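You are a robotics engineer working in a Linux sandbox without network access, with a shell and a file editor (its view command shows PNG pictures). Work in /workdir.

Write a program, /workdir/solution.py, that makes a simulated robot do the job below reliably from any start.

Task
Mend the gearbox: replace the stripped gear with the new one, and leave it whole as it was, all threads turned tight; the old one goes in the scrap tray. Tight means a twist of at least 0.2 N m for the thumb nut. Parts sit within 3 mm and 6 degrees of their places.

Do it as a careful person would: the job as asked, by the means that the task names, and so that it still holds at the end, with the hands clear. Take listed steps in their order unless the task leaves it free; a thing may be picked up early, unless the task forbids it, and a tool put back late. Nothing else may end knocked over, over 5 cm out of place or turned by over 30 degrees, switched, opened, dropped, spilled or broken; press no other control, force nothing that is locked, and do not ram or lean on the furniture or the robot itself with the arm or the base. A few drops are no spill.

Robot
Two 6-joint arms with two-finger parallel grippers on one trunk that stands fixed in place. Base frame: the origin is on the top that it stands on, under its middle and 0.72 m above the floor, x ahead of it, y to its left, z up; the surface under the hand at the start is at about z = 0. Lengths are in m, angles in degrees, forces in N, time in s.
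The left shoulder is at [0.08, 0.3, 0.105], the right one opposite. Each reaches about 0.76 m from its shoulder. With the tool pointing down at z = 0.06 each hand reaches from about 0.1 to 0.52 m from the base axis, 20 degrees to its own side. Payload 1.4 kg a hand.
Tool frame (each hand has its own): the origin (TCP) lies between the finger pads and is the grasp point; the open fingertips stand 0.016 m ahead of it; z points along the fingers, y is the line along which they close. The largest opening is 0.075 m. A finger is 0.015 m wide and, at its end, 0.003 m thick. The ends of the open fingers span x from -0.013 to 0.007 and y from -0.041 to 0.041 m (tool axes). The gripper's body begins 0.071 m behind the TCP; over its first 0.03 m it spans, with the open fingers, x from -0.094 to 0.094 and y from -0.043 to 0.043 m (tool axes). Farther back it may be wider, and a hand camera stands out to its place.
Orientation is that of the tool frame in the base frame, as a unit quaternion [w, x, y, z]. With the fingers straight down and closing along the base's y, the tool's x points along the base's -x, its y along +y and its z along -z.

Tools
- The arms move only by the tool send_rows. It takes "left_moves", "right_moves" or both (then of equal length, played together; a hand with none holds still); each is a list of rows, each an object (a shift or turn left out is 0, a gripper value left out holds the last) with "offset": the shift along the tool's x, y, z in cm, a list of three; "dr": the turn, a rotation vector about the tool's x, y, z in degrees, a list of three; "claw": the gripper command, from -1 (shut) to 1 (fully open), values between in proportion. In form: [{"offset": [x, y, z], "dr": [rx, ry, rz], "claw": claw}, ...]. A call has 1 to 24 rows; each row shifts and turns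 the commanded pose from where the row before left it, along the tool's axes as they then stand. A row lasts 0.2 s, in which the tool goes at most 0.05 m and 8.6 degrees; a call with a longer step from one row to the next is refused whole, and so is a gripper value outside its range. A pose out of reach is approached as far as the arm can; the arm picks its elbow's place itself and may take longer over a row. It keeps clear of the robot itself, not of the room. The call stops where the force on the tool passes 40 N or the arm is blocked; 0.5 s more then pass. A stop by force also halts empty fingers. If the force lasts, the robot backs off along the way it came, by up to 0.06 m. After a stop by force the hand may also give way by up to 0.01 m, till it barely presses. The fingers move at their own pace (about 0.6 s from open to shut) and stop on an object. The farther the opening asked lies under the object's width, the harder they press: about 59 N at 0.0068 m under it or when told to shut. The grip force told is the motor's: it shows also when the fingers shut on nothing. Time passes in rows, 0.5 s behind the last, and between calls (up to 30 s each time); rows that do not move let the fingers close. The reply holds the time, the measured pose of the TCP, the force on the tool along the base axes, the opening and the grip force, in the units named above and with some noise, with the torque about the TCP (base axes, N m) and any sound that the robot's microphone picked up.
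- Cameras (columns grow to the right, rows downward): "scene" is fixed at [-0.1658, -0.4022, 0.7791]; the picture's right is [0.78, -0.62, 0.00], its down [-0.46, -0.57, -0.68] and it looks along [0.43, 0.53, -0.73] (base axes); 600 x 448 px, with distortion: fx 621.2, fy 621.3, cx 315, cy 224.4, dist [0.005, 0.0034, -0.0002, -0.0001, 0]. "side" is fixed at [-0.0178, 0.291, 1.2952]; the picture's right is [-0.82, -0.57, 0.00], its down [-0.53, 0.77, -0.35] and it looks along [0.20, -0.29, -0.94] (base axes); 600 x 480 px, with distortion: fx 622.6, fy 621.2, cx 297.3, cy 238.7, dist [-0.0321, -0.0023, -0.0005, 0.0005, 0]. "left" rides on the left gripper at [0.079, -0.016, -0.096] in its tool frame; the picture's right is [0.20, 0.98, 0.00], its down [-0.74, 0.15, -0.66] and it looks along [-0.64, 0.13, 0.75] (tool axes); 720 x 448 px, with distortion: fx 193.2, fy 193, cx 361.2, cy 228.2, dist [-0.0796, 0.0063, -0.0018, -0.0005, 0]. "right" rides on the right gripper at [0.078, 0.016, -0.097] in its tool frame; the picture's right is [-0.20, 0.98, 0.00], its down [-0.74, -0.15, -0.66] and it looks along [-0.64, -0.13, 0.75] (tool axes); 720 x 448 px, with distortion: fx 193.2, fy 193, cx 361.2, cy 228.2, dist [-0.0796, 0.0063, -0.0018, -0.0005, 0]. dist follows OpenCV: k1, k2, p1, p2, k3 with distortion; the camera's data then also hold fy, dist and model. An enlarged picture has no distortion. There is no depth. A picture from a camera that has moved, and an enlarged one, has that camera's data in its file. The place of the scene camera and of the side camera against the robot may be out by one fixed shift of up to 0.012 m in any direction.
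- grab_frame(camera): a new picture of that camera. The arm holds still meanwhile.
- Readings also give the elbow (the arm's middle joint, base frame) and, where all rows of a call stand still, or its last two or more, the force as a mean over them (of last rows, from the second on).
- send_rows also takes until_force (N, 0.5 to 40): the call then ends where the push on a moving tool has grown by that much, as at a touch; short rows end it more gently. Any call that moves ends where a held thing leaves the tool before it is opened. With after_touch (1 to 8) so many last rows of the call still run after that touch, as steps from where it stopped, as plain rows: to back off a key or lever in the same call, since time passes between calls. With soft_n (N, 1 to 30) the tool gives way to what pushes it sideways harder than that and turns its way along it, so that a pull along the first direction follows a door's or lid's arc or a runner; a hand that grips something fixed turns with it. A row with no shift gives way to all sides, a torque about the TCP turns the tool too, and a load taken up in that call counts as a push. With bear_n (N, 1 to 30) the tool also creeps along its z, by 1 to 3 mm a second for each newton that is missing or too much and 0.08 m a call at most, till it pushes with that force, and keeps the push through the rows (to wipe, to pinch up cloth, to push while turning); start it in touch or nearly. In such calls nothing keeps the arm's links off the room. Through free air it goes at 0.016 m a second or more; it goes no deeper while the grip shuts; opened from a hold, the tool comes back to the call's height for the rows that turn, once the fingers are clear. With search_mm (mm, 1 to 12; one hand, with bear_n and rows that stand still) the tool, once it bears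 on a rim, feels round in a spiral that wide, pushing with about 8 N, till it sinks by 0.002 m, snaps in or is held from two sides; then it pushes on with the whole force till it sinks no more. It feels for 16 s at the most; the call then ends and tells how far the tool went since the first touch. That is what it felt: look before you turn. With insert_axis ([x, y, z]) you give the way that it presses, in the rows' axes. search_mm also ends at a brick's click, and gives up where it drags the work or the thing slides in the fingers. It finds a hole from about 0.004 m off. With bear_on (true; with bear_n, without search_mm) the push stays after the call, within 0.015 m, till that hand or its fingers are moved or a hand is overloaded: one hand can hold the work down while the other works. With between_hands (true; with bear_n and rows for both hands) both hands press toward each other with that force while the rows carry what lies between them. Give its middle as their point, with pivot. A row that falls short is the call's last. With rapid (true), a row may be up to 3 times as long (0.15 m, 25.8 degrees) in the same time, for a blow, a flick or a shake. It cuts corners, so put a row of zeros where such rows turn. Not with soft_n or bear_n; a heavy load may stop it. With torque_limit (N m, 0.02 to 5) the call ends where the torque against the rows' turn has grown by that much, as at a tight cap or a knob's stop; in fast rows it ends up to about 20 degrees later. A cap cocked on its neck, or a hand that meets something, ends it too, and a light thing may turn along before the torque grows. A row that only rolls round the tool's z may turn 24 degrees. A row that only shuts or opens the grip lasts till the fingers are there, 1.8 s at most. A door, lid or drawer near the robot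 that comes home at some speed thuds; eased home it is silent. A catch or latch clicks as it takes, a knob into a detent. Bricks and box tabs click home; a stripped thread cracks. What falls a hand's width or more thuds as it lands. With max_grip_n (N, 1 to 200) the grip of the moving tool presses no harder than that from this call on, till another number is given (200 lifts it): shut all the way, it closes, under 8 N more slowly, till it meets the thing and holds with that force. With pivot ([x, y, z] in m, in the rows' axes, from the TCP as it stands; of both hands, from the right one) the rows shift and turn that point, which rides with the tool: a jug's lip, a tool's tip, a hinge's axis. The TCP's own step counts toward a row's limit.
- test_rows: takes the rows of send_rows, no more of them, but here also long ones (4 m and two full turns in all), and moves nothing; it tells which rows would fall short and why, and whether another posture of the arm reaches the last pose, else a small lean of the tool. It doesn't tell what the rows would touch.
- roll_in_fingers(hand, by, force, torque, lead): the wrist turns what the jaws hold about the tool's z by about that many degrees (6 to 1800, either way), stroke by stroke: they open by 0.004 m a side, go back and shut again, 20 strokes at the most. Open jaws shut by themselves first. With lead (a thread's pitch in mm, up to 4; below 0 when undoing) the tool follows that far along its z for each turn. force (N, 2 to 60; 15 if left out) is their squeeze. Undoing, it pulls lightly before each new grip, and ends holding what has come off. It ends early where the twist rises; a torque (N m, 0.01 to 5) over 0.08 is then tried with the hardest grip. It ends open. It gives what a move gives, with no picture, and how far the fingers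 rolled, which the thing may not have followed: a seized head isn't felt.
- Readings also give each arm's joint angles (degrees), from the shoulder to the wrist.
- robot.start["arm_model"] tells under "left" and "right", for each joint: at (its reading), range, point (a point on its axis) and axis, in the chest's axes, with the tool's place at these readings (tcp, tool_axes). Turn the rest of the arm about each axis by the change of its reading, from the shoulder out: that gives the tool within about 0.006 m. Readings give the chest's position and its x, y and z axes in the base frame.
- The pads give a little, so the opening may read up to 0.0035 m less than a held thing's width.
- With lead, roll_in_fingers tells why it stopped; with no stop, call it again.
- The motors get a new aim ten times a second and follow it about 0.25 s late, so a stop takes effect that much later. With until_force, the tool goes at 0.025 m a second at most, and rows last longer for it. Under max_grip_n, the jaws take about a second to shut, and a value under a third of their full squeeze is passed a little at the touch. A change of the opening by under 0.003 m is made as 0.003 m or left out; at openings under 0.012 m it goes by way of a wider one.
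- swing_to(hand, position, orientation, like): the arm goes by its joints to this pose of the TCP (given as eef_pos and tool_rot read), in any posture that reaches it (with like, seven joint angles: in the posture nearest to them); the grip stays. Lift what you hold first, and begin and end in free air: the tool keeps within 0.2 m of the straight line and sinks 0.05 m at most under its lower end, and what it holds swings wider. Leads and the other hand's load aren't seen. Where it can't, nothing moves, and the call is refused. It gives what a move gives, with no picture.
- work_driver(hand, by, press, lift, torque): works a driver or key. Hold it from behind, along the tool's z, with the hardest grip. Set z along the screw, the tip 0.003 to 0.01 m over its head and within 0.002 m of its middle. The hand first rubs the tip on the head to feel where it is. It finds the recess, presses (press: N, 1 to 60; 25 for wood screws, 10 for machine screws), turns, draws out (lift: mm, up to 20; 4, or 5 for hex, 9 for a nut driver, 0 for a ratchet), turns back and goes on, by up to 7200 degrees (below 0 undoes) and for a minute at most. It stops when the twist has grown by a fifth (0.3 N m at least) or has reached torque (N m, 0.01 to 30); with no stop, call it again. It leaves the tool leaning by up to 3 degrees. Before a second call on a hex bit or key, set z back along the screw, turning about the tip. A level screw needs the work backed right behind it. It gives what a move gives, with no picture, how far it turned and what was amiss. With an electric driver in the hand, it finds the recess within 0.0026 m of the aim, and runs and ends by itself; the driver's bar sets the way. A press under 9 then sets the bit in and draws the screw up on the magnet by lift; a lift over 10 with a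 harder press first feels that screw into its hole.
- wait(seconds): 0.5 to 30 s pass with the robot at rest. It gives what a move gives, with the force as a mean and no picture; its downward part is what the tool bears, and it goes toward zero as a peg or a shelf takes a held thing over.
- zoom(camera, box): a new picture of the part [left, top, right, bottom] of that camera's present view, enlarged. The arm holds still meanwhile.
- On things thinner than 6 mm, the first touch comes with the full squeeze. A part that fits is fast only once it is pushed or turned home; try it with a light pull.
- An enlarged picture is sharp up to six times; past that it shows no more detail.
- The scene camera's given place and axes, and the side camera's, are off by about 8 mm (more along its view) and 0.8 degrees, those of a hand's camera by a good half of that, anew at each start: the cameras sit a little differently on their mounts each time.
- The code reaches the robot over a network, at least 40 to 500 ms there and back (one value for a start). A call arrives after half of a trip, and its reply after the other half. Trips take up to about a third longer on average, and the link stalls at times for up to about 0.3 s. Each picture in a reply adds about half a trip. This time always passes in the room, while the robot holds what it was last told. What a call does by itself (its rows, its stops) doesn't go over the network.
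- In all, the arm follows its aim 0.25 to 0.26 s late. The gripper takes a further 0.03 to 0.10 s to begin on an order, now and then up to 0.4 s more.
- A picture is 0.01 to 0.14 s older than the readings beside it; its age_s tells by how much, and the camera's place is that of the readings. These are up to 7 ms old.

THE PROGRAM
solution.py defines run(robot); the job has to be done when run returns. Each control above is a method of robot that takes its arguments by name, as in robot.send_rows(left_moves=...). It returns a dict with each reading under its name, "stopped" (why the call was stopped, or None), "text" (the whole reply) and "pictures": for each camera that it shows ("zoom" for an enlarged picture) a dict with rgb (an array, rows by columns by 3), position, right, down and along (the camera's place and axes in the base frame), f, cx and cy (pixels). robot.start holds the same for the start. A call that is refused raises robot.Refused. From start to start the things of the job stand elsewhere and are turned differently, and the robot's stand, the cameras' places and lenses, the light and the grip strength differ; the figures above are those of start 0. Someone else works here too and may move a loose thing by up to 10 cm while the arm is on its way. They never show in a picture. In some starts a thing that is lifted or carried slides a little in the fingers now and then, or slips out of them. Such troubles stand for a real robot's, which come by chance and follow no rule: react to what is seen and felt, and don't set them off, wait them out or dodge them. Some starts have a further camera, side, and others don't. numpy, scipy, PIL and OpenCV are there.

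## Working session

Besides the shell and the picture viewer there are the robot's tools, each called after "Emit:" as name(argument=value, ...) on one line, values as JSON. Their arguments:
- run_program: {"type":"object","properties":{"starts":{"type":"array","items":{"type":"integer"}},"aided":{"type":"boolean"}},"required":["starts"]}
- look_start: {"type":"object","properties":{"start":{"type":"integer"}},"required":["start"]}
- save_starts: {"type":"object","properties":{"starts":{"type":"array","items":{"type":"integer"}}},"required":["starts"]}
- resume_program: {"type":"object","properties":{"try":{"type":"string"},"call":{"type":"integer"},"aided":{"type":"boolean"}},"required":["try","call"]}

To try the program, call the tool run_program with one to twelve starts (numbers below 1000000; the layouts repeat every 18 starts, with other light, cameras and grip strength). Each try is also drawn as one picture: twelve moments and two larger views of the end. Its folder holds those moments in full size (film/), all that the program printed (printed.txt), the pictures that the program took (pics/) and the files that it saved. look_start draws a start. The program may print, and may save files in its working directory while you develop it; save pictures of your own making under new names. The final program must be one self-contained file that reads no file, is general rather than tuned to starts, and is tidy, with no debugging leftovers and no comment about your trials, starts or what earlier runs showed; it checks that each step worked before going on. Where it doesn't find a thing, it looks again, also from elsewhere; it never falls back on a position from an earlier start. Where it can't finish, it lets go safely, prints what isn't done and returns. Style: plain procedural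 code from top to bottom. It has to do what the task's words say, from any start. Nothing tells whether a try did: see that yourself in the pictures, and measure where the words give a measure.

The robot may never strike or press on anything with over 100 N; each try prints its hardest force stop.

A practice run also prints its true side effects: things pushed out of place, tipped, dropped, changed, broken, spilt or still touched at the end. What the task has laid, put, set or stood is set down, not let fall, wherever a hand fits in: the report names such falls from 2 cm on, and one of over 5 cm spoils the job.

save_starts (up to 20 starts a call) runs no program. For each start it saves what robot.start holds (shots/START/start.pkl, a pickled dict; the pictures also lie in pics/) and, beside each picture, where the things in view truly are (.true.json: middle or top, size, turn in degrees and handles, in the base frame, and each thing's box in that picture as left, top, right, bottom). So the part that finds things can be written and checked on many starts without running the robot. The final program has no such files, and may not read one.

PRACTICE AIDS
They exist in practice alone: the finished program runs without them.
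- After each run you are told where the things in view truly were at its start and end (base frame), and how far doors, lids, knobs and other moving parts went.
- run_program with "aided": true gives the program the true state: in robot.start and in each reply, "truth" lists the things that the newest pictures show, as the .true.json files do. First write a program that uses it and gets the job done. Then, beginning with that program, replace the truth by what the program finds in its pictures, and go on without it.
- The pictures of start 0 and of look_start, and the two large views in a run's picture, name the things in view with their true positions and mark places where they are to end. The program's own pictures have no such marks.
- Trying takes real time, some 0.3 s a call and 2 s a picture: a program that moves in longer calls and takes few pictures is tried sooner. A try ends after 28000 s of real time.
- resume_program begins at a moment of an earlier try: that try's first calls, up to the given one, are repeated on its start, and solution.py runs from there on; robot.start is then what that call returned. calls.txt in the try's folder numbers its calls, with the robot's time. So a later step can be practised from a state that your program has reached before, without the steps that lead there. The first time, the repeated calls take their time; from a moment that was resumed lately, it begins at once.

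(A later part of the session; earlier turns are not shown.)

```bash
cd /workdir && cat src/d_vision.py src/e_arm.py
```

```text
# ---------------------------------------------------------------- fitting shapes to pictures
# A body is a shape with its pose in the camera's frame.

def camera_pose(pic):
    axes = np.array([pic['right'], pic['down'], pic['along']]).T
    return pose(Rotation.from_matrix(axes).as_matrix(), pic['position'])


def project(pic, points):
    depth = np.maximum(points[..., 2], 1e-3)
    x, y = points[..., 0] / depth, points[..., 1] / depth
    if 'dist' in pic:
        k1, k2, p1, p2 = pic['dist'][:4]
        r = np.minimum(x * x + y * y, 9.)
        k = 1 + k1 * r + k2 * r * r
        x, y = x * k + 2 * p1 * x * y + p2 * (r + 2 * x * x), y * k + p1 * (r + 2 * y * y) + 2 * p2 * x * y
    return np.stack([pic['cx'] + pic['f'] * x, pic['cy'] + pic.get('fy', pic['f']) * y], -1)


def in_picture(pic, points, pixels):
    height, width = pic['rgb'].shape[:2]
    return (points[..., 2] > .02) & (pixels > 3).all(-1) & (pixels < [width - 4, height - 4]).all(-1)


def edges_of(shape, eye):
    points, directions = [np.zeros((0, 3))], [np.zeros((0, 3))]
    for feature in shape:
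        if 'points' in feature:
            points.append(feature['points'])
            directions.append(feature['directions'])
        elif 'flank' in feature:
            r, z0, z1, x = feature['flank']
            away = eye[:2] - [x, 0]
            spread = np.arccos(min(1, r / np.linalg.norm(away)))
            z = np.linspace(z0, z1, 2 + int((z1 - z0) / .0012))
            for angle in np.arctan2(away[1], away[0]) + np.array([-spread, spread]):
                points.append(np.c_[0 * z + x + r * np.cos(angle), 0 * z + r * np.sin(angle), z])
                directions.append(np.tile([0, 0, 1.], (len(z), 1)))
    return np.vstack(points), np.vstack(directions)


def hidden(points, bodies):
    covered = np.zeros(len(points), bool)
    for shape, T in bodies:
        back = inv(T)
        local = apply(back, points)
        for planes in (feature['planes'] for feature in shape if 'planes' in feature):
            start = local @ planes[:, :3].T + planes[:, 3]
            slope = planes[:, :3] @ back[:3, 3] + planes[:, 3] - start
            cross = -start / np.where(np.abs(slope) < 1e-12, 1e-12, slope)
            enter = np.maximum(np.where(slope < 0, cross, 0).max(1), 0)
            covered |= enter < np.minimum(np.where(slope >= 0, cross, 1).min(1), 1)
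    return covered


def seen_edges(pic, shape, T, others):
    """Visible edge points in the shape's frame, their pixels and their normals in the picture."""
    local, directions = edges_of(shape, inv(T)[:3, 3])
    points = apply(T, local)
    pixels = project(pic, points)
    keep = in_picture(pic, points, pixels)
    keep[keep] = ~hidden(points[keep], [(shape, T)] + others)
    along = project(pic, apply(T, local[keep] + 1e-4 * directions[keep])) - pixels[keep]
    along /= np.linalg.norm(along, axis=1, keepdims=True) + 1e-12
    return local[keep], pixels[keep], np.c_[-along[:, 1], along[:, 0]]


def sample(image, pixels):
    pixels = pixels.astype(np.float32)
    return cv2.remap(image, pixels[..., 0], pixels[..., 1], cv2.INTER_LINEAR, borderMode=cv2.BORDER_REPLICATE)


def tones(pic):
    if 'tones' not in pic:
        pic['tones'] = cv2.GaussianBlur(np.sqrt(pic['rgb'].astype(np.float32) + 12), (0, 0), .7)
    return pic['tones']


def edge_marks(pic, pixels, normals, reach):
    """Where each normal crosses an edge of the picture, and how clear that edge is."""
    steps = np.arange(-reach - 2., reach + 3)
    across = pixels[:, None] + normals[:, None] * steps[:, None]
    along = np.c_[normals[:, 1], -normals[:, 0]][:, None]
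    profile = sum(sample(tones(pic), across + k * along) for k in (-1.2, 0, 1.2)) / 3
    slope = np.linalg.norm(profile[:, 2:] - profile[:, :-2], axis=2) / 2
    a, b, c = slope[:, :-2], slope[:, 1:-1], slope[:, 2:]
    peak = (b > a) & (b >= c)
    at = steps[2:-2] + np.where(peak, .5 * (a - c) / np.minimum(a - 2 * b + c, -1e-9), 0)
    return at, np.where(peak, b ** 2 / (b ** 2 + .35 ** 2), 0)


def fit_edges(pic, shape, T, others, expected, spread, reaches):
    """Pulls the shape onto the picture's edges; spread is how far it may be from the expected pose."""
    prior = np.diag(1 / np.asarray(spread, float) ** 2)
    for reach in reaches:
        local, pixels, normals = seen_edges(pic, shape, T, others)
        if len(local) < 12:
            return {'T': T, 'info': np.zeros((6, 6)), 'share': 0., 'good': 0., 'score': -1.}
        at, clear = edge_marks(pic, pixels, normals, reach)
        J = np.stack([((project(pic, apply(T @ twist(v), local)) - pixels) * normals).sum(1) / 1e-5
                      for v in np.eye(6) * 1e-5], 1)
        gone = untwist(inv(expected) @ T)
        step = np.zeros(6)
        for width in np.geomspace(reach / 2, max(.7, reach / 6), 6):
            votes = clear * np.exp(-.5 * ((at - (J @ step)[:, None]) / width) ** 2)
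            total = votes.sum(1)
            weight = total / (total + .25) / (4 * width ** 2)
            info = J.T @ (J * weight[:, None])
            pull = J.T @ (weight * (votes * at).sum(1) / (total + 1e-9))
            step = np.linalg.solve(info + prior, pull - prior @ gone)
        T = T @ twist(step)
    good = (clear * np.exp(-.5 * (at - (J @ step)[:, None]) ** 2)).max(1)
    gone = untwist(inv(expected) @ T)
    return {'T': T, 'info': info, 'share': good.mean(), 'good': good.sum(),
            'score': good.sum() / (len(good) + 10) - .003 * gone @ prior @ gone}


def slide_to_match(pic, shape, T, others, span):
    """Moves the shape across the view, by up to span pixels, to where the edges run as it has them."""
    local, pixels, normals = seen_edges(pic, shape, T, others)
    if len(local) < 12:
        return T
    if 'grain' not in pic:
        half = cv2.resize(tones(pic), None, fx=.5, fy=.5, interpolation=cv2.INTER_AREA)
        gx, gy = cv2.Sobel(half, cv2.CV_32F, 1, 0) / 8, cv2.Sobel(half, cv2.CV_32F, 0, 1) / 8
        grain = np.dstack([(gx * gx - gy * gy).sum(2), 2 * (gx * gy).sum(2)])
        pic['grain'] = cv2.GaussianBlur(grain / ((gx * gx + gy * gy).sum(2) + .16)[..., None], (0, 0), .8)
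    n = max(2, int(span / 2))
    grain = np.pad(pic['grain'], ((n, n), (n, n), (0, 0)))
    wanted = np.c_[normals[:, 0] ** 2 - normals[:, 1] ** 2, 2 * normals.prod(1)].astype(np.float32)
    score = sum(grain[y:y + 2 * n + 1, x:x + 2 * n + 1] @ k
                for (x, y), k in zip(np.round(pixels / 2 - .25).astype(int), wanted))
    y, x = np.unravel_index(score.argmax(), score.shape)
    depth = np.median(apply(T, local)[:, 2])
    return shift(*(2 * np.array([x - n, y - n]) * depth / pic['f'])) @ T


def find_shape(pic, shape, guesses, others, spread, span):
    """The best fit from several guesses; span is how far off they may be, in m."""
    fits = []
    for guess in guesses:
        pixels = min(150, span * pic['f'] / max(.08, guess[2, 3]))
        for T in (guess, slide_to_match(pic, shape, guess, others, pixels)):
            fits.append(fit_edges(pic, shape, T, others, guess, spread, (9, 5, 3)))
    return max(fits, key=lambda fit: fit['score'])


# ---------------------------------------------------------------- what the program knows
# The world is a dict. Its filter holds, for each arm, the lasting and the passing error of the six
# joint readings, and then the gearbox's x, y and yaw.

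LASTING = np.array([1.5, 1.5, 2., 2., 2., 2.]) * DEG
PASSING = np.array([.15, .15, .2, .4, .4, .4]) * DEG


class Unfinished(Exception):
    """A step could not be done."""


def read_pose(reply, hand):
    w, x, y, z = reply[hand + '_tool_rot']
    return pose(Rotation.from_quat([x, y, z, w]).as_matrix(), reply[hand + '_eef_pos'])


def new_world(robot):
    world = {'robot': robot, 'arms': {}, 'parts': {}, 'state': np.zeros(27), 'tray': None, 'map': None,
             'doubt': np.diag(np.r_[LASTING, PASSING, LASTING, PASSING, .05, .05, .3] ** 2)}
    chest = np.array(robot.start['chest position'])
    for index, hand in enumerate(HANDS):
        model = robot.start['arm_model'][hand]
        axis = np.array(model['axis'])[JOINTS]
        tool = Rotation.from_matrix(np.array(model['tool_axes']).T).as_matrix()
        pic = robot.start['pictures'][hand]
        world['arms'][hand] = {
            'hand': hand, 'slot': 12 * index, 'side': 1 - 2 * index,
            'at': np.radians(model['at'])[JOINTS], 'range': np.radians(model['range'])[JOINTS],
            'point': np.array(model['point'])[JOINTS] + chest, 'tool': pose(tool, model['tcp'] + chest),
            'axis': axis / np.linalg.norm(axis, axis=1, keepdims=True),
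            'mount': inv(read_pose(robot.start, hand)) @ camera_pose(pic), 'lens': pic,
            'offset': np.zeros(6), 'bias': np.zeros(6), 'holds': None, 'synced': False}
    take_readings(world, robot.start)
    for arm in world['arms'].values():
        arm['sent'] = arm['q'].copy()
    return world


def take_readings(world, reply):
    for hand, arm in world['arms'].items():
        q = np.radians(reply[hand + '_joint angles'])[JOINTS]
        T, J = forward(arm, q[None])
        weight = 1 / np.array([1e-4] * 3 + [1.5e-3] * 3)
        A, error = J[0] * weight[:, None], pose_errors(read_pose(reply, hand)[None], T)[0] * weight
        arm['q'] = q + np.linalg.solve(A.T @ A + np.eye(6) / 6e-4 ** 2, A.T @ error)
        arm['opening'] = reply[hand + '_opening']
        arm['force'] = np.array(reply[hand + '_contact_force'])


def tool_pose(arm):
    """Where the tool truly is."""
    return tool_at(arm, arm['q'] + arm['offset'])


def aim_of(arm):
    """Where the tool would truly be if the joints had no friction."""
    return tool_at(arm, arm['sent'] + arm['bias'] + arm['offset'])


def box_pose(world):
    return shift(*world['state'][24:26], 0, world['state'][26])


def set_state(world, state, doubt):
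    world['state'], world['doubt'] = state, doubt
    for arm in world['arms'].values():
        arm['offset'] = state[arm['slot']:arm['slot'] + 6] + state[arm['slot'] + 6:arm['slot'] + 12]


def let_drift(world, arm, travel):
    """The errors of the readings change as the joints travel."""
    keep, noise = np.ones(27), np.zeros(27)
    slot = arm['slot']
    keep[slot + 6:slot + 12] = np.exp(-(travel + .1 * travel.max()) / (6 * DEG))
    noise[slot + 6:slot + 12] = PASSING ** 2 * (1 - keep[slot + 6:slot + 12] ** 2)
    noise[slot:slot + 6] = (.2 * DEG) ** 2 * travel
    set_state(world, world['state'] * keep, world['doubt'] * np.outer(keep, keep) + np.diag(noise))


def box_may_have_moved(world, distance):
    world['doubt'][24:, 24:] += np.diag([distance, distance, 8 * distance]) ** 2


def learn_from_box(world, arm, q, fit):
    """Updates the filter with the gearbox's pose as the arm's camera saw it from joint readings q."""
    def expected(state):
        slot = arm['slot']
        camera = tool_at(arm, q + state[slot:slot + 6] + state[slot + 6:slot + 12]) @ arm['mount']
        return untwist(inv(fit['T']) @ inv(camera) @ shift(*state[24:26], 0, state[26]))

    noise = np.linalg.inv(fit['info'] + np.eye(6)) * 2 + np.diag([1e-4] * 3 + [1e-3] * 3) ** 2
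    start, state = world['state'], world['state']
    for _ in range(2):
        error = expected(state)
        H = np.stack([(expected(state + v) - error) / 1e-5 for v in np.eye(27) * 1e-5], 1)
        surprise = -error - H @ (start - state)
        if surprise @ np.linalg.solve(H @ world['doubt'] @ H.T + noise, surprise) > 40:
            box_may_have_moved(world, np.linalg.norm(surprise[:3]) + .1 * abs(surprise[5]))
        gain = world['doubt'] @ H.T @ np.linalg.inv(H @ world['doubt'] @ H.T + noise)
        state = start + gain @ surprise
    doubt = world['doubt'] - gain @ H @ world['doubt']
    set_state(world, state, (doubt + doubt.T) / 2)


# ---------------------------------------------------------------- moving

def call(world, name, **arguments):
    reply = getattr(world['robot'], name)(**arguments)
    take_readings(world, reply)
    return reply


def lost_aim(arm):
    arm['sent'], arm['synced'] = arm['q'].copy(), False


def sync(world, arm):
    """After a call that moved the commanded pose by itself, tells the robot anew where the tool is."""
    if arm['synced']:
        return
    arm['sent'] = np.clip(arm['q'], arm['range'][:, 0] + DEG / 2, arm['range'][:, 1] - DEG / 2)
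    T = tool_at(arm, arm['sent'])
    x, y, z, w = Rotation.from_matrix(T[:3, :3]).as_quat().tolist()
    try:
        call(world, 'swing_to', hand=arm['hand'], position=T[:3, 3].tolist(), orientation=[w, x, y, z],
             like=np.degrees(np.insert(arm['sent'], 2, 0)).tolist())
    except world['robot'].Refused:
        return
    arm['synced'] = True


def play(world, arm, route, claw=None, **options):
    """Sends a route of joint commands as rows; tells whether it was stopped on the way."""
    route = np.vstack([arm['sent'], route])
    steps = np.diff(route, axis=0)
    fine = [route[0]]
    for q, step in zip(route, steps):
        move = untwist(inv(tool_at(arm, q)) @ tool_at(arm, q + step))
        count = 1 + int(max(np.linalg.norm(move[:3]) / .045, np.linalg.norm(move[3:]) / (8 * DEG)))
        fine += [q + step * (k + 1) / count for k in range(count)]
    poses = forward(arm, np.array(fine))[0]
    moves = [untwist(inv(a) @ b) for a, b in zip(poses, poses[1:])]
    rows = [{'offset': (100 * move[:3]).round(5).tolist(), 'dr': (move[3:] / DEG).round(5).tolist()} for move in moves]
    if claw is not None:
        rows[0]['claw'] = claw
    let_drift(world, arm, np.maximum(np.ptp(route, axis=0) - 2 * DEG, np.abs(steps.sum(0))))
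    for first in range(0, len(rows), 24):
        reply = call(world, 'send_rows', **{arm['hand'] + '_moves': rows[first:first + 24]}, **options)
        if reply['stopped']:
            lost_aim(arm)
            return True
    arm['sent'] = route[-1]
    return False


def commands_for(arm, q):
    return np.clip(q - arm['offset'] - arm['bias'], arm['range'][:, 0] + DEG / 2, arm['range'][:, 1] - DEG / 2)


def route_through(arm, goals, pace):
    """Joint commands for straight lines through true tool poses, at pace m/s."""
    q, start, route = arm['sent'] + arm['bias'] + arm['offset'], aim_of(arm), []
    for goal in goals:
        end = inverse(arm, [goal], margin=DEG / 2)[0][0]
        length = np.linalg.norm(goal[:3, 3] - start[:3, 3])
        count = 1 + int(max(length / (.2 * pace), np.abs(end - q).max() / (7 * DEG)))
        share = np.arange(1, count + 1)[:, None] / count
        between = q + (end - q) * share
        poses = forward(arm, between)[0]
        poses[:, :3, 3] = start[:3, 3] + (goal[:3, 3] - start[:3, 3]) * share
        away = poses[:-1, :2, 3] - arm['point'][0, :2]
        poses[:-1, :2, 3] += away * np.maximum(0, .15 / np.linalg.norm(away, axis=1, keepdims=True) - 1)
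        route.append(commands_for(arm, inverse(arm, poses, between, DEG / 2)[0]))
        q, start = end, goal
    return np.vstack(route)


def glide(world, arm, *goals, pace=.15, claw=None, **options):
    return play(world, arm, route_through(arm, goals, pace), claw, **options)


def settle(world, arm, goal, size=1.6 * DEG, count=14):
    """Goes to the goal and ends with a fading quiver of the joints, which works their friction off."""
    sync(world, arm)
    route = route_through(arm, [goal], .1)
    fade = np.array([(1 - k / count) * (-1) ** k for k in range(count + 1)])[:, None]
    quiver = np.clip(route[-1] + size * fade * [.7, 1, -1, 1, 1, 1], *(arm['range'] + [DEG / 4, -DEG / 4]).T)
    if play(world, arm, np.vstack([route, quiver])):
        raise Unfinished('the %s hand met something' % arm['hand'])
    arm['bias'] += .5 * np.clip(arm['q'] - arm['sent'] - arm['bias'], -DEG, DEG)


def claw_for(opening):
    return float(np.clip(2 * opening / .075 - 1, -1, 1))


def set_jaws(world, arm, opening, **options):
    call(world, 'send_rows', **{arm['hand'] + '_moves': [{'claw': claw_for(opening)}]}, **options)


# ---------------------------------------------------------------- looking with a hand camera

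def zoom_on(world, arm, points):
    """An enlarged picture of points that are given in the tool's frame."""
    lens = arm['lens']
    height, width = lens['rgb'].shape[:2]
    pixels = np.clip(project(lens, apply(inv(arm['mount']), points)), [110, 4], [width - 110, height - 4])
    low, high = pixels.min(0), pixels.max(0)
    size = np.array([1, height / width]) * np.clip(max((high - low) * [1, width / height]) + 16, width / 6, width)
    corner = np.clip((low + high - size) / 2, 0, [width, height] - size)
    box = np.r_[corner, corner + size].round().astype(int).tolist()
    pic = world['robot'].zoom(camera=arm['hand'], box=box)['pictures']['zoom']
    pic['q'] = arm['q'].copy()
    return pic


def hand_body(arm):
    return hand_shape(arm['opening'], 1.2), inv(arm['mount'])


def locate_camera(world, arm):
    """Finds the camera's true place in the tool's frame from the fingers at two openings."""
    given = inv(arm['mount'])
    for _ in range(3):
        information, pull = np.diag(1 / np.array([.004] * 3 + [.005] * 3) ** 2), np.zeros(6)
        fits = []
        for opening in (.03, .075):
            set_jaws(world, arm, opening)
            shape = finger_shape(arm['opening'])
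            pic = zoom_on(world, arm, edges_of(shape, None)[0])
            guesses = [fit['T'] for fit in fits] + [given]
            fits.append(find_shape(pic, shape, guesses, [], [.005] * 3 + [.006] * 3, .012))
            information = information + fits[-1]['info']
            pull = pull + fits[-1]['info'] @ untwist(inv(given) @ fits[-1]['T'])
        if min(fit['share'] for fit in fits) > .55:
            arm['mount'] = inv(given @ twist(np.linalg.solve(information, pull)))
            return
        glide(world, arm, shift(-.02, 0, .01) @ aim_of(arm) @ shift(yaw=-.3 * arm['side']))
    raise Unfinished('the %s camera does not show its fingers' % arm['hand'])


def box_shape(world):
    shape = list(BASE)
    for name, part in world['parts'].items():
        if part['where'] == 'box':
            shape += seated(KINDS[name]['body'], KINDS[name]['seat'])
    return shape


def bodies_around(world, arm, skip=()):
    """What may hide things from the arm's camera."""
    to_camera = inv(tool_pose(arm) @ arm['mount'])
    bodies = [hand_body(arm)]
    if 'box' not in skip:
        bodies.append((box_shape(world), to_camera @ box_pose(world)))
    for name, part in world['parts'].items():
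        if name not in skip and part['where'] == 'table':
            bodies.append((KINDS[name]['body'], to_camera @ part['T']))
        elif name not in skip and name == arm['holds']:
            bodies.append((KINDS[name]['body'], inv(arm['mount']) @ part['in hand']))
    return bodies


def look_at_box(world, arm, span=.008):
    """Refines where the gearbox is against the hand; gives the picture, or None if it isn't seen there."""
    shape = box_shape(world)
    pic = zoom_on(world, arm, apply(inv(tool_pose(arm)) @ box_pose(world), skin_of(shape)))
    guess = inv(tool_pose(arm) @ arm['mount']) @ box_pose(world)
    others = bodies_around(world, arm, ['box'])
    fit = find_shape(pic, shape, [guess], others, [span] * 3 + [4 * span] * 3, span)
    if fit['share'] < .55:
        guesses = [guess @ shift(yaw=angle * DEG) for angle in (0, -4, 4, -8, 8)]
        fit = max(fit, find_shape(pic, shape, guesses, others, [.02] * 3 + [.1] * 3, .03), key=lambda f: f['good'])
    if fit['share'] < .45 or fit['good'] < 80:
        return None
    learn_from_box(world, arm, arm['q'], fit)
    pic['box'] = fit['T']
    return pic


def fit_part(pic, name, guess, others, spread, span):
    """Fits a part, trying the turns at which its teeth, lobes or flats may stand."""
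    kind = KINDS[name]
    turns = [0, -.25, .25, .5] if kind['detail'] else [0]
    guesses = [guess @ shift(yaw=k * kind['period']) for k in turns]
    return find_shape(pic, kind['body'] + kind['detail'], guesses, others, spread, span)


def look_in_hand(world, arm):
    """Refines how the held part sits in the fingers; tells whether it is seen there."""
    name = arm['holds']
    part, kind = world['parts'][name], KINDS[name]
    pic = zoom_on(world, arm, apply(part['in hand'], skin_of(kind['body'])))
    guess = inv(arm['mount']) @ part['in hand']
    fit = fit_part(pic, name, guess, [hand_body(arm)], [.002] * 3 + [2 * DEG] * 2 + [.3], .003)
    if fit['share'] < .4:
        return False
    part['in hand'] = arm['mount'] @ fit['T']
    return True
```

```bash
cd /workdir && cat src/f_plan.py dev/debug.py dev/x1.py
```

```text
# ---------------------------------------------------------------- planning

FIXTURES = np.vstack([circle(r * MM, z, x) + [0, y, 0]
                      for x, y, r, top in ((0, 0, 50, .06), (0, 0, 30, .4), (.06, .3, 55, .16), (.06, -.3, 55, .16))
                      for z in np.arange(0, top + .01, .02)])


def obstacles(world, skip=()):
    """Points on everything that the hand has to keep clear of."""
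    points = [FIXTURES, apply(box_pose(world), skin_of(BASE))]
    for name, part in world['parts'].items():
        if name not in skip and part['where'] in ('box', 'table'):
            points.append(apply(part_pose(world, name), skin_of(KINDS[name]['body'])))
    if world['tray'] is not None:
        points.append(apply(world['tray'], frame(75, 55, 30, step=8.)['points']))
    if world['map'] is not None:
        points.append(world['map']['obstacles'])
    return np.vstack(points)


def part_pose(world, name):
    part = world['parts'][name]
    return box_pose(world) @ KINDS[name]['seat'] if part['where'] == 'box' else part['T']


def clearance(T, hand, points):
    """How far the hand, with its camera, is at least from the points."""
    local = apply(inv(T), points[np.linalg.norm(points[:, :2] - T[:2, 3], axis=1) < .16])
    if not len(local):
        return .1
    gaps = [(local @ feature['planes'][:, :3].T + feature['planes'][:, 3]).max(1).min() for feature in hand]
    return min(gaps + [np.linalg.norm(local - [.09, 0, -.107], axis=1).min() - .04])


def grasp_pose(name, yaw, pitch):
    """The tool's pose in the part's frame."""
    lift = .004 * abs(np.sin(pitch))
    return pointing_down(0, 0, KINDS[name]['tip'] + .004 + lift, yaw, pitch) @ shift(-.001 * (name[:3] != 'nut'), 0, -.012)


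def grasp_costs(arm, name, T, grasps, lift, points):
    """The cost of holding the part at T, and up to lift above it, with each grasp."""
    poses = T @ np.array(grasps)
    cost = np.zeros(len(grasps))
    for height in (0, lift):
        q, error = inverse(arm, raised(poses, height), margin=DEG)
        q = q - arm['offset']
        spare = np.minimum(q - arm['range'][:, 0], arm['range'][:, 1] - q).min(1) / DEG
        cost += np.maximum(0, 6 - spare) ** 2 / 8 + 3 * np.linalg.norm(error[:, 3:], axis=1) / DEG
        cost += 1e3 * (np.linalg.norm(error[:, :3], axis=1) > .001) + np.maximum(0, 35 - q[:, 2] / DEG) / 4
    hand = hand_shape(KINDS[name]['width'] + .016)
    for i in np.flatnonzero(cost < 30):
        gap = clearance(poses[i], hand, points) / MM
        cost[i] += np.clip(8 - gap, 0, None) ** 2 / 12 + 1e3 * (gap < 0)
    return cost + 5 * np.linalg.norm(T[:2, 3] - arm['point'][0, :2])


def plan_move(world, name, start, goal, hands=HANDS):
    """The best way to carry a part from start to goal, as (cost, arm, grasp, goal turned as need be)."""
    kind = KINDS[name]
    yaws = np.arange(0, 360, 180 if name == 'cover' else 10) * DEG
    period = 10 * DEG if kind['free'] or goal[2, 3] < .01 and name != 'cover' else kind['period']
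    points = obstacles(world, [name])
    best = (np.inf, None, None, None)
    for arm in (world['arms'][hand] for hand in hands):
        if max(np.linalg.norm(T[:2, 3] - arm['point'][0, :2]) for T in (start, goal)) > .56:
            continue
        for pitch in np.array([0] if name[:3] == 'nut' else [0, 6, -6, 12, -12, 20]) * DEG:
            if abs(pitch) / DEG / 3 > best[0] - 3:
                continue
            grasps = [grasp_pose(name, yaw, pitch) for yaw in yaws]
            costs = []
            for T in (start, goal):
                in_box = T[2, 3] > .01
                lift = kind['entry'] - kind['seat'][2, 3] + .012 if in_box else .03
                costs.append(grasp_costs(arm, name, T, grasps, lift, points))
                if in_box and name != 'cover':
                    costs[-1] += 1.5 * np.cos(yaws + yaw_of(T) - world['state'][26]) ** 2
            for i, j in np.ndindex(len(yaws), len(yaws)):
                spin = wrap(yaws[j] - yaws[i])
                cost = costs[0][i] + costs[1][j] + abs(pitch) / DEG / 3 + .3 * abs(spin)
                if cost < best[0] and abs(wrap(spin, period)) < DEG:
                    best = (cost, arm, grasps[i], goal @ shift(yaw=spin))
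    return best


def carry_height(world, arm, goal):
    """The height at which the tool, and what it holds, passes over everything on the way to goal."""
    start, name = tool_pose(arm), arm['holds']
    below, reach = .016, .06
    if name:
        below = max(below, world['parts'][name]['in hand'][2, 3] + .1 * KINDS[name]['radius'])
        reach = max(reach, KINDS[name]['radius'] + .025)
    points = obstacles(world)[len(FIXTURES):]
    way = goal[:2, 3] - start[:2, 3]
    along = np.clip((points[:, :2] - start[:2, 3]) @ way / (way @ way + 1e-9), 0, 1)
    beside = np.linalg.norm(points[:, :2] - start[:2, 3] - along[:, None] * way, axis=1)
    return np.max(points[:, 2] - .9 * np.maximum(0, beside - reach), initial=.01) + below + .018


def travel(world, arm, goal, claw=None):
    """Up, across and down to the goal."""
    sync(world, arm)
    start = aim_of(arm)
    top = carry_height(world, arm, goal)
    stops = [raised(T, top - T[2, 3]) for T in (start, goal) if T[2, 3] < top - .003]
    if glide(world, arm, *stops, goal, claw=claw):
        raise Unfinished('the %s hand met something on its way' % arm['hand'])


def rest_pose(arm):
    return pointing_down(.2, .4 * arm['side'], .15, .5 * arm['side'])


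def take_turn(world, arm):
    """Gets the other arm out of the way."""
    for other in world['arms'].values():
        if other is not arm and np.linalg.norm(aim_of(other)[:3, 3] - rest_pose(other)[:3, 3]) > .03:
            travel(world, other, rest_pose(other))


# ======== development hooks
import pickle, time, os
from PIL import Image
np.set_printoptions(precision=2, suppress=True, linewidth=200)
UNIT = np.array([1000] * 3 + [1 / DEG] * 3)
DBG = {'n': 0, 'log': [], 'time': 0, 'pics': 0, 'text': ''}


def say(*a):
    with open('trace.txt', 'a') as f:
        print('[%d %.0fs]' % (DBG['n'], DBG['time']), *a, file=f)


def spy(robot, first=0):
    DBG['n'] = first

    class Spy:
        Refused = robot.Refused
        start = robot.start

        def __getattr__(self, name):
            def method(**k):
                DBG['n'] += 1
                try:
                    r = getattr(robot, name)(**k)
                except robot.Refused as e:
                    say('REFUSED', name, e)
                    raise
                DBG['time'] = r.get('time', DBG['time'])
                DBG['text'] = r['text']
                extra = [l for l in r['text'].split('\n') if not l.startswith(('time', 'left_', 'right_', 'chest', 'taken', 'left joints', 'right joints'))]
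                if r['stopped'] or extra:
                    say(name, (r['stopped'] or '')[:110], '|'.join(extra)[:300])
                for p in r.get('pictures', {}).values():
                    p['n'] = DBG['n']
                    p['file'] = 'p%04d.png' % DBG['n']
                    Image.fromarray(p['rgb']).save(p['file'], compress_level=1)
                DBG['log'].append({'n': DBG['n'], 'call': name, 'args': k, 'reply': {a: b for a, b in r.items() if a not in ('pictures', 'text')}})
                return r
            return method
    return Spy()


def lean(pic):
    return {k: v for k, v in pic.items() if k not in ('rgb', 'tones', 'grain', 'classes')}


_find_shape = find_shape


def find_shape(pic, shape, guesses, others, spread, span):
    import sys
    fit = _find_shape(pic, shape, guesses, others, spread, span)
    f = sys._getframe(1)
    who = f.f_code.co_name
    if who == 'fit_part':
        who = f.f_back.f_code.co_name + ':' + f.f_locals['name']
    w = DBG.get('world')
    if 'n' in pic:
        say('  fit', who, 'p%d' % pic['n'], 'share %.2f good %d' % (fit['share'], fit['good']), untwist(inv(guesses[0]) @ fit['T']) * UNIT)
        DBG['log'].append({'n': DBG['n'], 'fit': who, 'pic': lean(pic), 'T': fit['T'], 'guess': guesses[0], 'share': fit['share'], 'info': fit['info'],
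                           'inbox': [n for n, p in w['parts'].items() if p['where'] == 'box'] if w else [],
                           'arms': {h: {k: (v.copy() if hasattr(v, 'copy') else v) for k, v in a.items() if k in ('q', 'offset', 'mount', 'opening', 'holds', 'sent')} for h, a in w['arms'].items()} if w else {},
                           'inhand': {n: p['in hand'].copy() for n, p in w['parts'].items() if p['where'] == 'hand'} if w else {},
                           'box': box_pose(w) if w else None})
    return fit


def checkpoint(world, tag=''):
    say('CHECKPOINT', tag)
    pickle.dump({k: v for k, v in world.items() if k != 'robot'}, open('ck%d.pkl' % DBG['n'], 'wb'))


def restore(robot, folder, n):
    world = pickle.load(open('/workdir/runs/%s/ck%d.pkl' % (folder, n), 'rb'))
    world['robot'] = spy(robot, n)
    DBG['world'] = world
    return world


def snap(world, point, half=.07, camera='scene'):
    p = world['first'][camera]
    c = apply(inv(camera_pose(p)), point)
    u = project(p, c)
    h = half * p['f'] / c[2]
    world['robot'].zoom(camera=camera, box=[int(u[0] - h), int(u[1] - h * .75), int(u[0] + h), int(u[1] + h * .75)])
    say('  snap', camera)


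def dump():
    pickle.dump(DBG['log'], open('log.pkl', 'wb'))


def hover(world, arm, target):
    for _ in range(4):
        settle(world, arm, target())
        look_at_box(world, arm)
        e = untwist(inv(target()) @ tool_pose(arm))
        say('hover', e * UNIT, 'bias', arm['bias'] / DEG, 'off', arm['offset'] / DEG)
        if np.linalg.norm(e[:2]) < .001: break


def rough_take(world, name, spot):
    kind = KINDS[name]
    cost, arm, G, goal = plan_move(world, name, part_pose(world, name), spot, ['right'])
    say('PLAN', name, cost, yaw_of(G @ inv(pointing_down(0, 0, 0))) / DEG, tilt_of(G @ inv(pointing_down(0, 0, 0))) / DEG)
    up = kind['height'] - kind['tip'] + .012
    travel(world, arm, raised(part_pose(world, name) @ G, up + .01), claw_for(kind['width'] + .018))
    look_at_box(world, arm)
    hover(world, arm, lambda: raised(part_pose(world, name) @ G, up))
    glide(world, arm, part_pose(world, name) @ G, pace=.04)
    say('down', untwist(inv(part_pose(world, name) @ G) @ tool_pose(arm)) * UNIT, (arm['q'] - arm['sent']) / DEG)
    look_at_box(world, arm)
    say('down', untwist(inv(part_pose(world, name) @ G) @ tool_pose(arm)) * UNIT)
    return arm, G, goal


def rough_lift(world, arm, name, G):
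    kind = KINDS[name]; part = world['parts'][name]
    part['in hand'] = inv(G); part['where'] = 'hand'; arm['holds'] = name
    top = raised(box_pose(world) @ kind['seat'] @ G, kind['entry'] - kind['seat'][2, 3] + .008)
    glide(world, arm, top, pace=.03, until_force=15)
    say('lifted', untwist(inv(top) @ tool_pose(arm)) * UNIT, arm['force'], arm['opening'])
    box_may_have_moved(world, .001)
    look_in_hand(world, arm); look_at_box(world, arm)


def rough_park(world, arm, name, goal):
    part = world['parts'][name]; kind = KINDS[name]
    T = goal @ inv(part['in hand'])
    travel(world, arm, raised(T, .015)); settle(world, arm, raised(T, .012))
    glide(world, arm, raised(T, -.015), pace=.015, until_force=4)
    part['T'] = tool_pose(arm) @ part['in hand']
    say('put', untwist(inv(goal) @ part['T']) * UNIT, arm['force'])
    set_jaws(world, arm, kind['width'] + .02)
    part['where'] = 'table'; arm['holds'] = None
    glide(world, arm, raised(tool_pose(arm), kind['height'] - kind['tip'] + .02), pace=.08)
    pic = zoom_on(world, arm, apply(inv(tool_pose(arm)) @ part['T'], skin_of(kind['body']) * [1.5, 1.5, 1]))
    fit_part(pic, name, inv(tool_pose(arm) @ arm['mount']) @ part['T'], bodies_around(world, arm, [name]), [.004] * 3 + [2 * DEG] * 2 + [.3], .006)
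    checkpoint(world, name)


def run(robot):
    try:
        world = new_world(spy(robot)); DBG['world'] = world; world['first'] = robot.start['pictures']
        world['state'][24:] = .316, -.17, -76 * DEG
        for name in KINDS: world['parts'][name] = {'where': 'box'}
        world['parts']['new gear'] = {'where': 'table', 'T': shift(.176, -.063, 0)}
        arm = world['arms']['right']
        glide(world, arm, raised(aim_of(arm), .04))
        travel(world, arm, pointing_down(.29, -.2, .17, .1, .15))
        locate_camera(world, arm); say(arm['mount'][:3, 3] * 1000)
        look_at_box(world, arm, .02)
        take_turn(world, arm)
        for name, spot in (('spool', (.36, -.39)), ('motor', (.22, -.47)), ('collar', (.29, -.42))):
            arm, G, goal = rough_take(world, name, shift(*spot))
            set_jaws(world, arm, 0); say('grip', arm['opening'], arm['force'])
            rough_lift(world, arm, name, G)
            snap(world, tool_pose(arm)[:3, 3] - [0, 0, .03])
            rough_park(world, arm, name, goal)
        arm, G, goal = rough_take(world, 'nut by the spool', shift(.25, -.36))
        checkpoint(world, 'at nut')
        for k in range(3):
            call(world, 'roll_in_fingers', hand='right', by=-360, force=25, lead=-1)
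            say(untwist(inv(part_pose(world, 'nut by the spool') @ G) @ tool_pose(arm)) * UNIT, arm['opening'])
            snap(world, part_pose(world, 'nut by the spool')[:3, 3], .04)
            look_at_box(world, arm)
        checkpoint(world, 'end')
    finally:
        dump()
```

```bash
cd /workdir && ls runs/007_start4 runs/007_start4/* | head -80; cat runs/007_start4/trace.txt | cut -c1-260
```

```text
runs/007_start4/calls.txt
runs/007_start4/ck27.pkl
runs/007_start4/ck48.pkl
runs/007_start4/ck68.pkl
runs/007_start4/ck75.pkl
runs/007_start4/ck84.pkl
runs/007_start4/film.png
runs/007_start4/log.pkl
runs/007_start4/p0005.png
runs/007_start4/p0007.png
runs/007_start4/p0008.png
runs/007_start4/p0012.png
runs/007_start4/p0014.png
runs/007_start4/p0016.png
runs/007_start4/p0019.png
runs/007_start4/p0020.png
runs/007_start4/p0021.png
runs/007_start4/p0027.png
runs/007_start4/p0030.png
runs/007_start4/p0032.png
runs/007_start4/p0034.png
runs/007_start4/p0036.png
runs/007_start4/p0039.png
runs/007_start4/p0040.png
runs/007_start4/p0041.png
runs/007_start4/p0048.png
runs/007_start4/p0051.png
runs/007_start4/p0053.png
runs/007_start4/p0055.png
runs/007_start4/p0057.png
runs/007_start4/p0060.png
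runs/007_start4/p0061.png
runs/007_start4/p0062.png
runs/007_start4/p0068.png
runs/007_start4/p0071.png
runs/007_start4/p0073.png
runs/007_start4/p0075.png
runs/007_start4/p0077.png
runs/007_start4/p0078.png
runs/007_start4/p0080.png
runs/007_start4/p0081.png
runs/007_start4/p0083.png
runs/007_start4/p0084.png
runs/007_start4/printed.txt
runs/007_start4/solution.py
runs/007_start4/trace.txt

runs/007_start4:
calls.txt
ck27.pkl
ck48.pkl
ck68.pkl
ck75.pkl
ck84.pkl
film
film.png
log.pkl
p0005.png
p0007.png
p0008.png
p0012.png
p0014.png
p0016.png
p0019.png
p0020.png
p0021.png
p0027.png
p0030.png
p0032.png
p0034.png
p0036.png
p0039.png
p0040.png
p0041.png
p0048.png
p0051.png
p0053.png
p0055.png
p0057.png
p0060.png
[5 5s] zoom  4.43 times; it has an f, cx and cy of its own
[5 5s]   fit locate_camera p5 share 0.79 good 102 [-2.4  -1.24 -4.59  0.   -0.16  0.12]
[7 6s] zoom  2.74 times; it has an f, cx and cy of its own
[7 6s]   fit locate_camera p7 share 0.89 good 132 [-0.54 -0.18  0.56 -0.14  0.12  0.13]
[7 6s] [ 81.18  17.49 -92.62]
[8 6s] zoom  2.57 times; it has an f, cx and cy of its own
[8 6s]   fit look_at_box p8 share 0.64 good 671 [-5.34 11.27  2.93  2.76  0.57 -1.66]
[10 11s] PLAN spool 2.9240693271083993 90.0 0.0
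[12 12s] zoom  1.94 times; it has an f, cx and cy of its own
[12 12s]   fit look_at_box p12 share 0.65 good 659 [ 0.17  0.86 -0.4   0.36  0.05 -0.28]
[14 16s] zoom  1.83 times; it has an f, cx and cy of its own
[14 16s]   fit look_at_box p14 share 0.64 good 643 [-0.66 -0.6   0.28 -0.01 -0.09  0.17]
[14 16s] hover [ 0.27 -0.03  1.68 -0.04  0.12 -0.02] bias [ 0.06  0.01  0.16 -0.07 -0.03 -0.05] off [-0.09 -0.05  0.46  2.59  0.15  0.3 ]
[15 18s] down [-0.75  0.2  -3.79 -0.07 -0.35  0.04] [ 0.05 -0.22 -0.51  0.51 -0.08 -0.02]
[16 18s] zoom  1.60 times; it has an f, cx and cy of its own
[16 18s]   fit look_at_box p16 share 0.63 good 629 [-0.27  0.69 -0.24  0.2  -0.04 -0.04]
[16 18s] down [-0.37 -0.09 -4.03 -0.08 -0.2   0.01]
[17 21s] grip 0.0411 [ 1.8 -0.2  1.3]
[18 22s] send_rows  heard: pop
[18 22s] lifted [-0.95  0.16  1.6  -0.1  -0.06 -0.09] [-1.5 -0.2 -1.3] 0.0411
[19 22s] zoom  5.46 times; it has an f, cx and cy of its own
[19 22s]   fit look_in_hand:spool p19 share 0.57 good 64 [ 0.11 -0.16 -4.03  0.18  0.02 36.41]
[20 22s] zoom  1.77 times; it has an f, cx and cy of its own
[20 22s]   fit look_at_box p20 share 0.63 good 603 [-0.03 -1.01  0.25 -0.23 -0.11  0.08]
[21 22s] zoom  4.43 times; it has an f, cx and cy of its own
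[21 22s]   snap scene
[24 34s] send_rows stopped in row 8 (right hand): the force on the tool changed by as much as was asked; the commanded pose now l stopped in row 8 (right hand): the force on the tool changed by as much as was asked; the commanded pose now lies on the row's lin
[24 34s] put [ 1.6   0.52 -0.31 -0.01 -0.58 -0.16] [0.7 0.1 0.2]
[27 36s] zoom  4.78 times; it has an f, cx and cy of its own
[27 36s]   fit rough_park:spool p27 share 0.64 good 83 [-1.06 -1.25  0.56  0.05  0.59 -2.19]
[27 36s] CHECKPOINT spool
[27 36s] PLAN motor 2.79208817065848 80.0 0.0
[30 42s] zoom  2.87 times; it has an f, cx and cy of its own
[30 42s]   fit look_at_box p30 share 0.68 good 710 [-0.28 -3.14 -0.26  0.22 -0.05  0.04]
[32 46s] zoom  2.74 times; it has an f, cx and cy of its own
[32 46s]   fit look_at_box p32 share 0.68 good 719 [-0.35  0.87  0.36  0.18  0.21 -0.09]
[32 46s] hover [ 0.52 -1.45  0.58  0.3   0.05  0.03] bias [ 0.02  0.02  0.22 -0.09 -0.    0.06] off [-0.05 -0.41  0.98  2.66  0.05 -1.35]
[34 51s] zoom  2.78 times; it has an f, cx and cy of its own
[34 51s]   fit look_at_box p34 share 0.68 good 709 [-0.49 -0.03  0.02  0.04  0.07  0.05]
[34 51s] hover [-0.14 -0.25 -0.74  0.03  0.01 -0.08] bias [ 0.01  0.04  0.11  0.01 -0.02 -0.01] off [-0.06 -0.42  0.99  2.66  0.12 -1.36]
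[35 54s] down [-2.44  0.51 -1.12  0.05  0.04  0.02] [-0.12  0.62 -0.83  0.55  0.01 -0.12]
[36 54s] zoom  2.24 times; it has an f, cx and cy of its own
[36 54s]   fit look_at_box p36 share 0.67 good 680 [ 0.3   0.75  0.4   0.18  0.09 -0.1 ]
[36 54s] down [-1.84  0.8  -0.67  0.13  0.19 -0.07]
[37 56s] grip 0.0329 [0.2 1.  0.5]
[38 58s] send_rows  heard: pop
[38 58s] lifted [-1.56  0.01  5.49  0.13  0.02 -0.15] [-2.7 -0.5 -3.8] 0.0329
[39 58s] zoom  3.70 times; it has an f, cx and cy of its own
[39 58s]   fit look_in_hand:motor p39 share 0.55 good 80 [-0.35 -1.43 -0.13 -0.05  0.43 -1.28]
[40 58s] zoom  2.64 times; it has an f, cx and cy of its own
[40 58s]   fit look_at_box p40 share 0.68 good 582 [ 0.17 -0.87  0.06 -0.14 -0.07 -0.03]
[41 58s] zoom  5.14 times; it has an f, cx and cy of its own
[41 58s]   snap scene
[45 72s] send_rows stopped in row 7 (right hand): the force on the tool changed by as much as was asked; the commanded pose now l stopped in row 7 (right hand): the force on the tool changed by as much as was asked; the commanded pose now lies on the row's lin
[45 72s] put [ 0.03  1.38 -1.62  0.57  0.04  0.16] [-1.  -0.3  0.9]
[48 75s] zoom  4.44 times; it has an f, cx and cy of its own
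[48 75s]   fit rough_park:motor p48 share 0.59 good 135 [ 0.04 -0.7  -0.14 -0.61  0.82 -3.08]
[48 75s] CHECKPOINT motor
[48 75s] PLAN collar 2.629520966575946 90.0 0.0
[51 81s] zoom  1.69 times; it has an f, cx and cy of its own
[51 81s]   fit look_at_box p51 share 0.65 good 549 [-0.77  0.39 -0.73  0.13  0.06  0.18]
[53 85s] zoom  1.59 times; it has an f, cx and cy of its own
[53 85s]   fit look_at_box p53 share 0.64 good 538 [-0.11 -0.35  0.55  0.02  0.12 -0.1 ]
[53 85s] hover [-2.28  0.34 -0.85  0.36 -0.61 -0.07] bias [-0.07  0.13  0.32 -0.1  -0.16 -0.09] off [-0.08 -0.22  0.63  2.68  0.19 -1.28]
[55 90s] zoom  1.58 times; it has an f, cx and cy of its own
[55 90s]   fit look_at_box p55 share 0.64 good 534 [-0.39  0.37 -0.01  0.16  0.05  0.08]
[55 90s] hover [-0.05  0.52 -0.38  0.14  0.   -0.06] bias [ 0.03  0.11  0.3  -0.1  -0.11 -0.05] off [-0.1  -0.19  0.59  2.79  0.23 -1.2 ]
[56 92s] down [-1.63  0.6  -4.73  0.11 -0.81 -0.04] [ 0.21 -0.44 -0.29  0.28  0.03  0.08]
[57 92s] zoom  1.55 times; it has an f, cx and cy of its own
[57 92s]   fit look_at_box p57 share 0.62 good 518 [-0.2   0.37 -0.29  0.24 -0.   -0.  ]
[57 92s] down [-1.48  0.43 -5.08  0.13 -0.68 -0.04]
[58 93s] grip 0.0229 [0.5 1.3 2.8]
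[59 95s] lifted [-0.49 -0.7   4.23  0.11  0.22  0.1 ] [-0.7  0.7 -1.5] 0.0229
[60 95s] zoom  5.93 times; it has an f, cx and cy of its own
[60 95s]   fit look_in_hand:collar p60 share 0.73 good 38 [ 0.16 -0.31 -5.09 -1.23  1.58  0.01]
[61 95s] zoom  1.73 times; it has an f, cx and cy of its own
[61 95s]   fit look_at_box p61 share 0.66 good 497 [ 1.28  0.06  0.21 -0.11  0.11 -0.13]
[62 95s] zoom  4.43 times; it has an f, cx and cy of its own
[62 95s]   snap scene
[65 108s] send_rows stopped in row 9 (right hand): the force on the tool changed by as much as was asked; the commanded pose now l stopped in row 9 (right hand): the force on the tool changed by as much as was asked; the commanded pose now lies on the row's li
[65 108s] put [ 1.77 -2.23 -0.59 -0.36 -0.64 -0.27] [ 1.2 -0.9  0. ]
[68 110s] zoom  5.88 times; it has an f, cx and cy of its own
[68 110s]   fit rough_park:collar p68 share 0.69 good 61 [-0.92 -0.72 -0.36  0.69  1.15 -0.  ]
[68 110s] CHECKPOINT collar
[68 110s] PLAN nut by the spool 2.8233677705611475 90.0 0.0
[71 116s] zoom  1.94 times; it has an f, cx and cy of its own
[71 116s]   fit look_at_box p71 share 0.64 good 484 [-1.77  0.42 -0.85 -0.    0.09  0.21]
[73 121s] zoom  1.94 times; it has an f, cx and cy of its own
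[73 121s]   fit look_at_box p73 share 0.65 good 466 [ 0.53  0.1   0.44  0.12  0.06 -0.19]
[73 121s] hover [-0.06  0.44 -1.13  0.1   0.03 -0.16] bias [-0.01  0.01  0.08  0.06  0.01 -0.01] off [-0.19 -0.06  0.29  2.86  0.2  -1.28]
[74 122s] down [-0.83  0.29 -6.04  0.16 -0.51 -0.12] [ 0.13 -0.51 -0.79  0.95  0.1   0.  ]
[75 122s] zoom  1.93 times; it has an f, cx and cy of its own
[75 122s]   fit look_at_box p75 share 0.62 good 420 [ 0.06  0.99 -0.16  0.41  0.07  0.01]
[75 122s] down [-0.28  0.38 -6.33  0.2  -0.23 -0.11]
[75 122s] CHECKPOINT at nut
[76 206s] roll_in_fingers  fingers rolled: -148.0|strokes: 5
[76 206s] [ -0.08   3.03  -6.62  -0.05   0.36 -86.09] 0.0747
[77 206s] zoom  7.32 times; it has an f, cx and cy of its own
[77 206s]   snap scene
[78 206s] zoom  2.02 times; it has an f, cx and cy of its own
[78 206s]   fit look_at_box p78 share 0.77 good 578 [ 0.74 -0.91  0.3  -0.53 -0.26 -0.04]
[79 280s] roll_in_fingers  fingers rolled: -3.0|strokes: 3
[79 280s] [-13.05  -0.92   1.69   2.6   -1.69 -61.62] 0.0744
[80 280s] zoom  7.21 times; it has an f, cx and cy of its own
[80 280s]   snap scene
[81 280s] zoom  1.80 times; it has an f, cx and cy of its own
[81 280s]   fit look_at_box p81 share 0.75 good 335 [-1.78 -1.32  0.65 -0.08  0.41  0.29]
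[82 353s] roll_in_fingers  fingers rolled: -33.0|strokes: 4
[82 353s] [  -6.14    0.09   15.32   -0.1    -0.38 -116.61] 0.0751
[83 353s] zoom  7.24 times; it has an f, cx and cy of its own
[83 353s]   snap scene
[84 353s] zoom  1.98 times; it has an f, cx and cy of its own
[84 353s]   fit look_at_box p84 share 0.74 good 320 [ 2.27  1.95 -0.54 -1.   -0.3   0.  ]
[84 353s] CHECKPOINT end
```

```bash
cd /workdir && cat mont.py && sed -n 1,80p draw.py && cat lay.py
```

```text
import sys
from PIL import Image
out=sys.argv[1]; cols=int(sys.argv[2]); fs=sys.argv[3:]
ims=[Image.open(f).convert('RGB') for f in fs]
W=max(i.width for i in ims);H=max(i.height for i in ims)
rows=(len(ims)+cols-1)//cols
M=Image.new('RGB',(W*cols,H*rows))
for k,i in enumerate(ims): M.paste(i,((k%cols)*W,(k//cols)*H))
M.save(out)
def overlay(pic,bodies,others=[],k=1):
    im=cv2.resize(pic['rgb'],None,fx=k,fy=k,interpolation=cv2.INTER_CUBIC).copy()
    P,uv,n,K=seen_edges(pic,bodies,others)
    for u in uv: cv2.circle(im,tuple(np.round(((u+.5)*k-.5)*16).astype(int)),12,(255,0,255),-1,cv2.LINE_AA,4)
    return im
def sheet(ims,cols,fn,scale=1):
    W=max(i.shape[1] for i in ims);H=max(i.shape[0] for i in ims); rows=(len(ims)+cols-1)//cols
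    M=np.zeros((H*rows,W*cols,3),np.uint8)
    for k,i in enumerate(ims): M[(k//cols)*H:(k//cols)*H+i.shape[0],(k%cols)*W:(k%cols)*W+i.shape[1]]=i
    if scale!=1: M=cv2.resize(M,None,fx=scale,fy=scale,interpolation=cv2.INTER_AREA)
    Image.fromarray(M).save(fn)
import json
def loadpic(fn):
    p=json.load(open(fn[:-4]+'.json')); p['rgb']=np.array(Image.open(fn).convert('RGB')); return p
np.set_printoptions(precision=2,suppress=True,linewidth=200)
def rectify(pic,T,mode,x,half,lo,hi,k=10,z=0):
    """T part->camera. mode 'side': plane through axis facing the camera; 'top': plane z"""
    eye=inv(T)[:3,3]; a=np.arctan2(eye[1],eye[0]-x*MM); s=np.array([-np.sin(a),np.cos(a),0])
    U,V=np.meshgrid((np.arange(2*half*k)+.5)/k-half,hi-(np.arange((hi-lo)*k)+.5)/k)
    P=(np.array([x,0,0])+U[...,None]*s+V[...,None]*np.array([0,0,1.])) if mode=='side' else np.dstack([U+x,V,0*U+z])
    uv=project(pic,apply(T,P*MM)).astype(np.float32)
    im=cv2.remap(pic['rgb'],uv[...,0],uv[...,1],cv2.INTER_CUBIC)
    im=(255*(im/255.)**.65).astype(np.uint8); g=im.copy()
    for v in range(int(np.ceil(lo/5))*5,hi,5):
        cv2.line(g,(0,(hi-v)*k),(2*half*k,(hi-v)*k),(0,255,255),1); cv2.putText(im,str(v),(0,(hi-v)*k-1),0,.4,(255,0,255),1);cv2.putText(g,str(v),(0,(hi-v)*k-1),0,.4,(255,0,255),1)
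    for u in range(-(half//5)*5,half,5):
        cv2.line(g,((u+half)*k,0),((u+half)*k,(hi-lo)*k),(0,255,255) if u else (255,0,0),1)
    return cv2.addWeighted(im,.7,g,.3,0)
def robust(pic,T,bodies,oth=[],sig=[.02]*3+[.1]*3,span=60,rolls=(-3,0,3)):
    best=None
    for roll in rolls:
        T1=twist(np.r_[0,0,0,0,0,np.radians(roll)])@T
        P,uv,n,K=seen_edges(pic,[(s,T1@B) for s,B in bodies],oth)
        if len(P)<12: continue
        d,sc=slide_match(pic,uv,n,span)
        T1=twist(np.r_[np.r_[d/pic['f']*P[:,2].mean(),0],0,0,0])@T1
        f=fit_edges(pic,T1,bodies,oth,sig,(14,10,5,3))
        if best is None or f['share']>best['share']: best=f
    return best
import json,glob,pickle,numpy as np
def truth(s):
    th={}
    for f in glob.glob(f'/workdir/shots/{s%18}/pics/*.true.json'):
        for t in json.load(open(f))['things']:
            if 'centre' in t: th[t['name']]=t
            elif t['name'] not in th: th[t['name']]=dict(t,centre=t['top'])
    return th
if __name__=='__main__':
  import matplotlib; 
```

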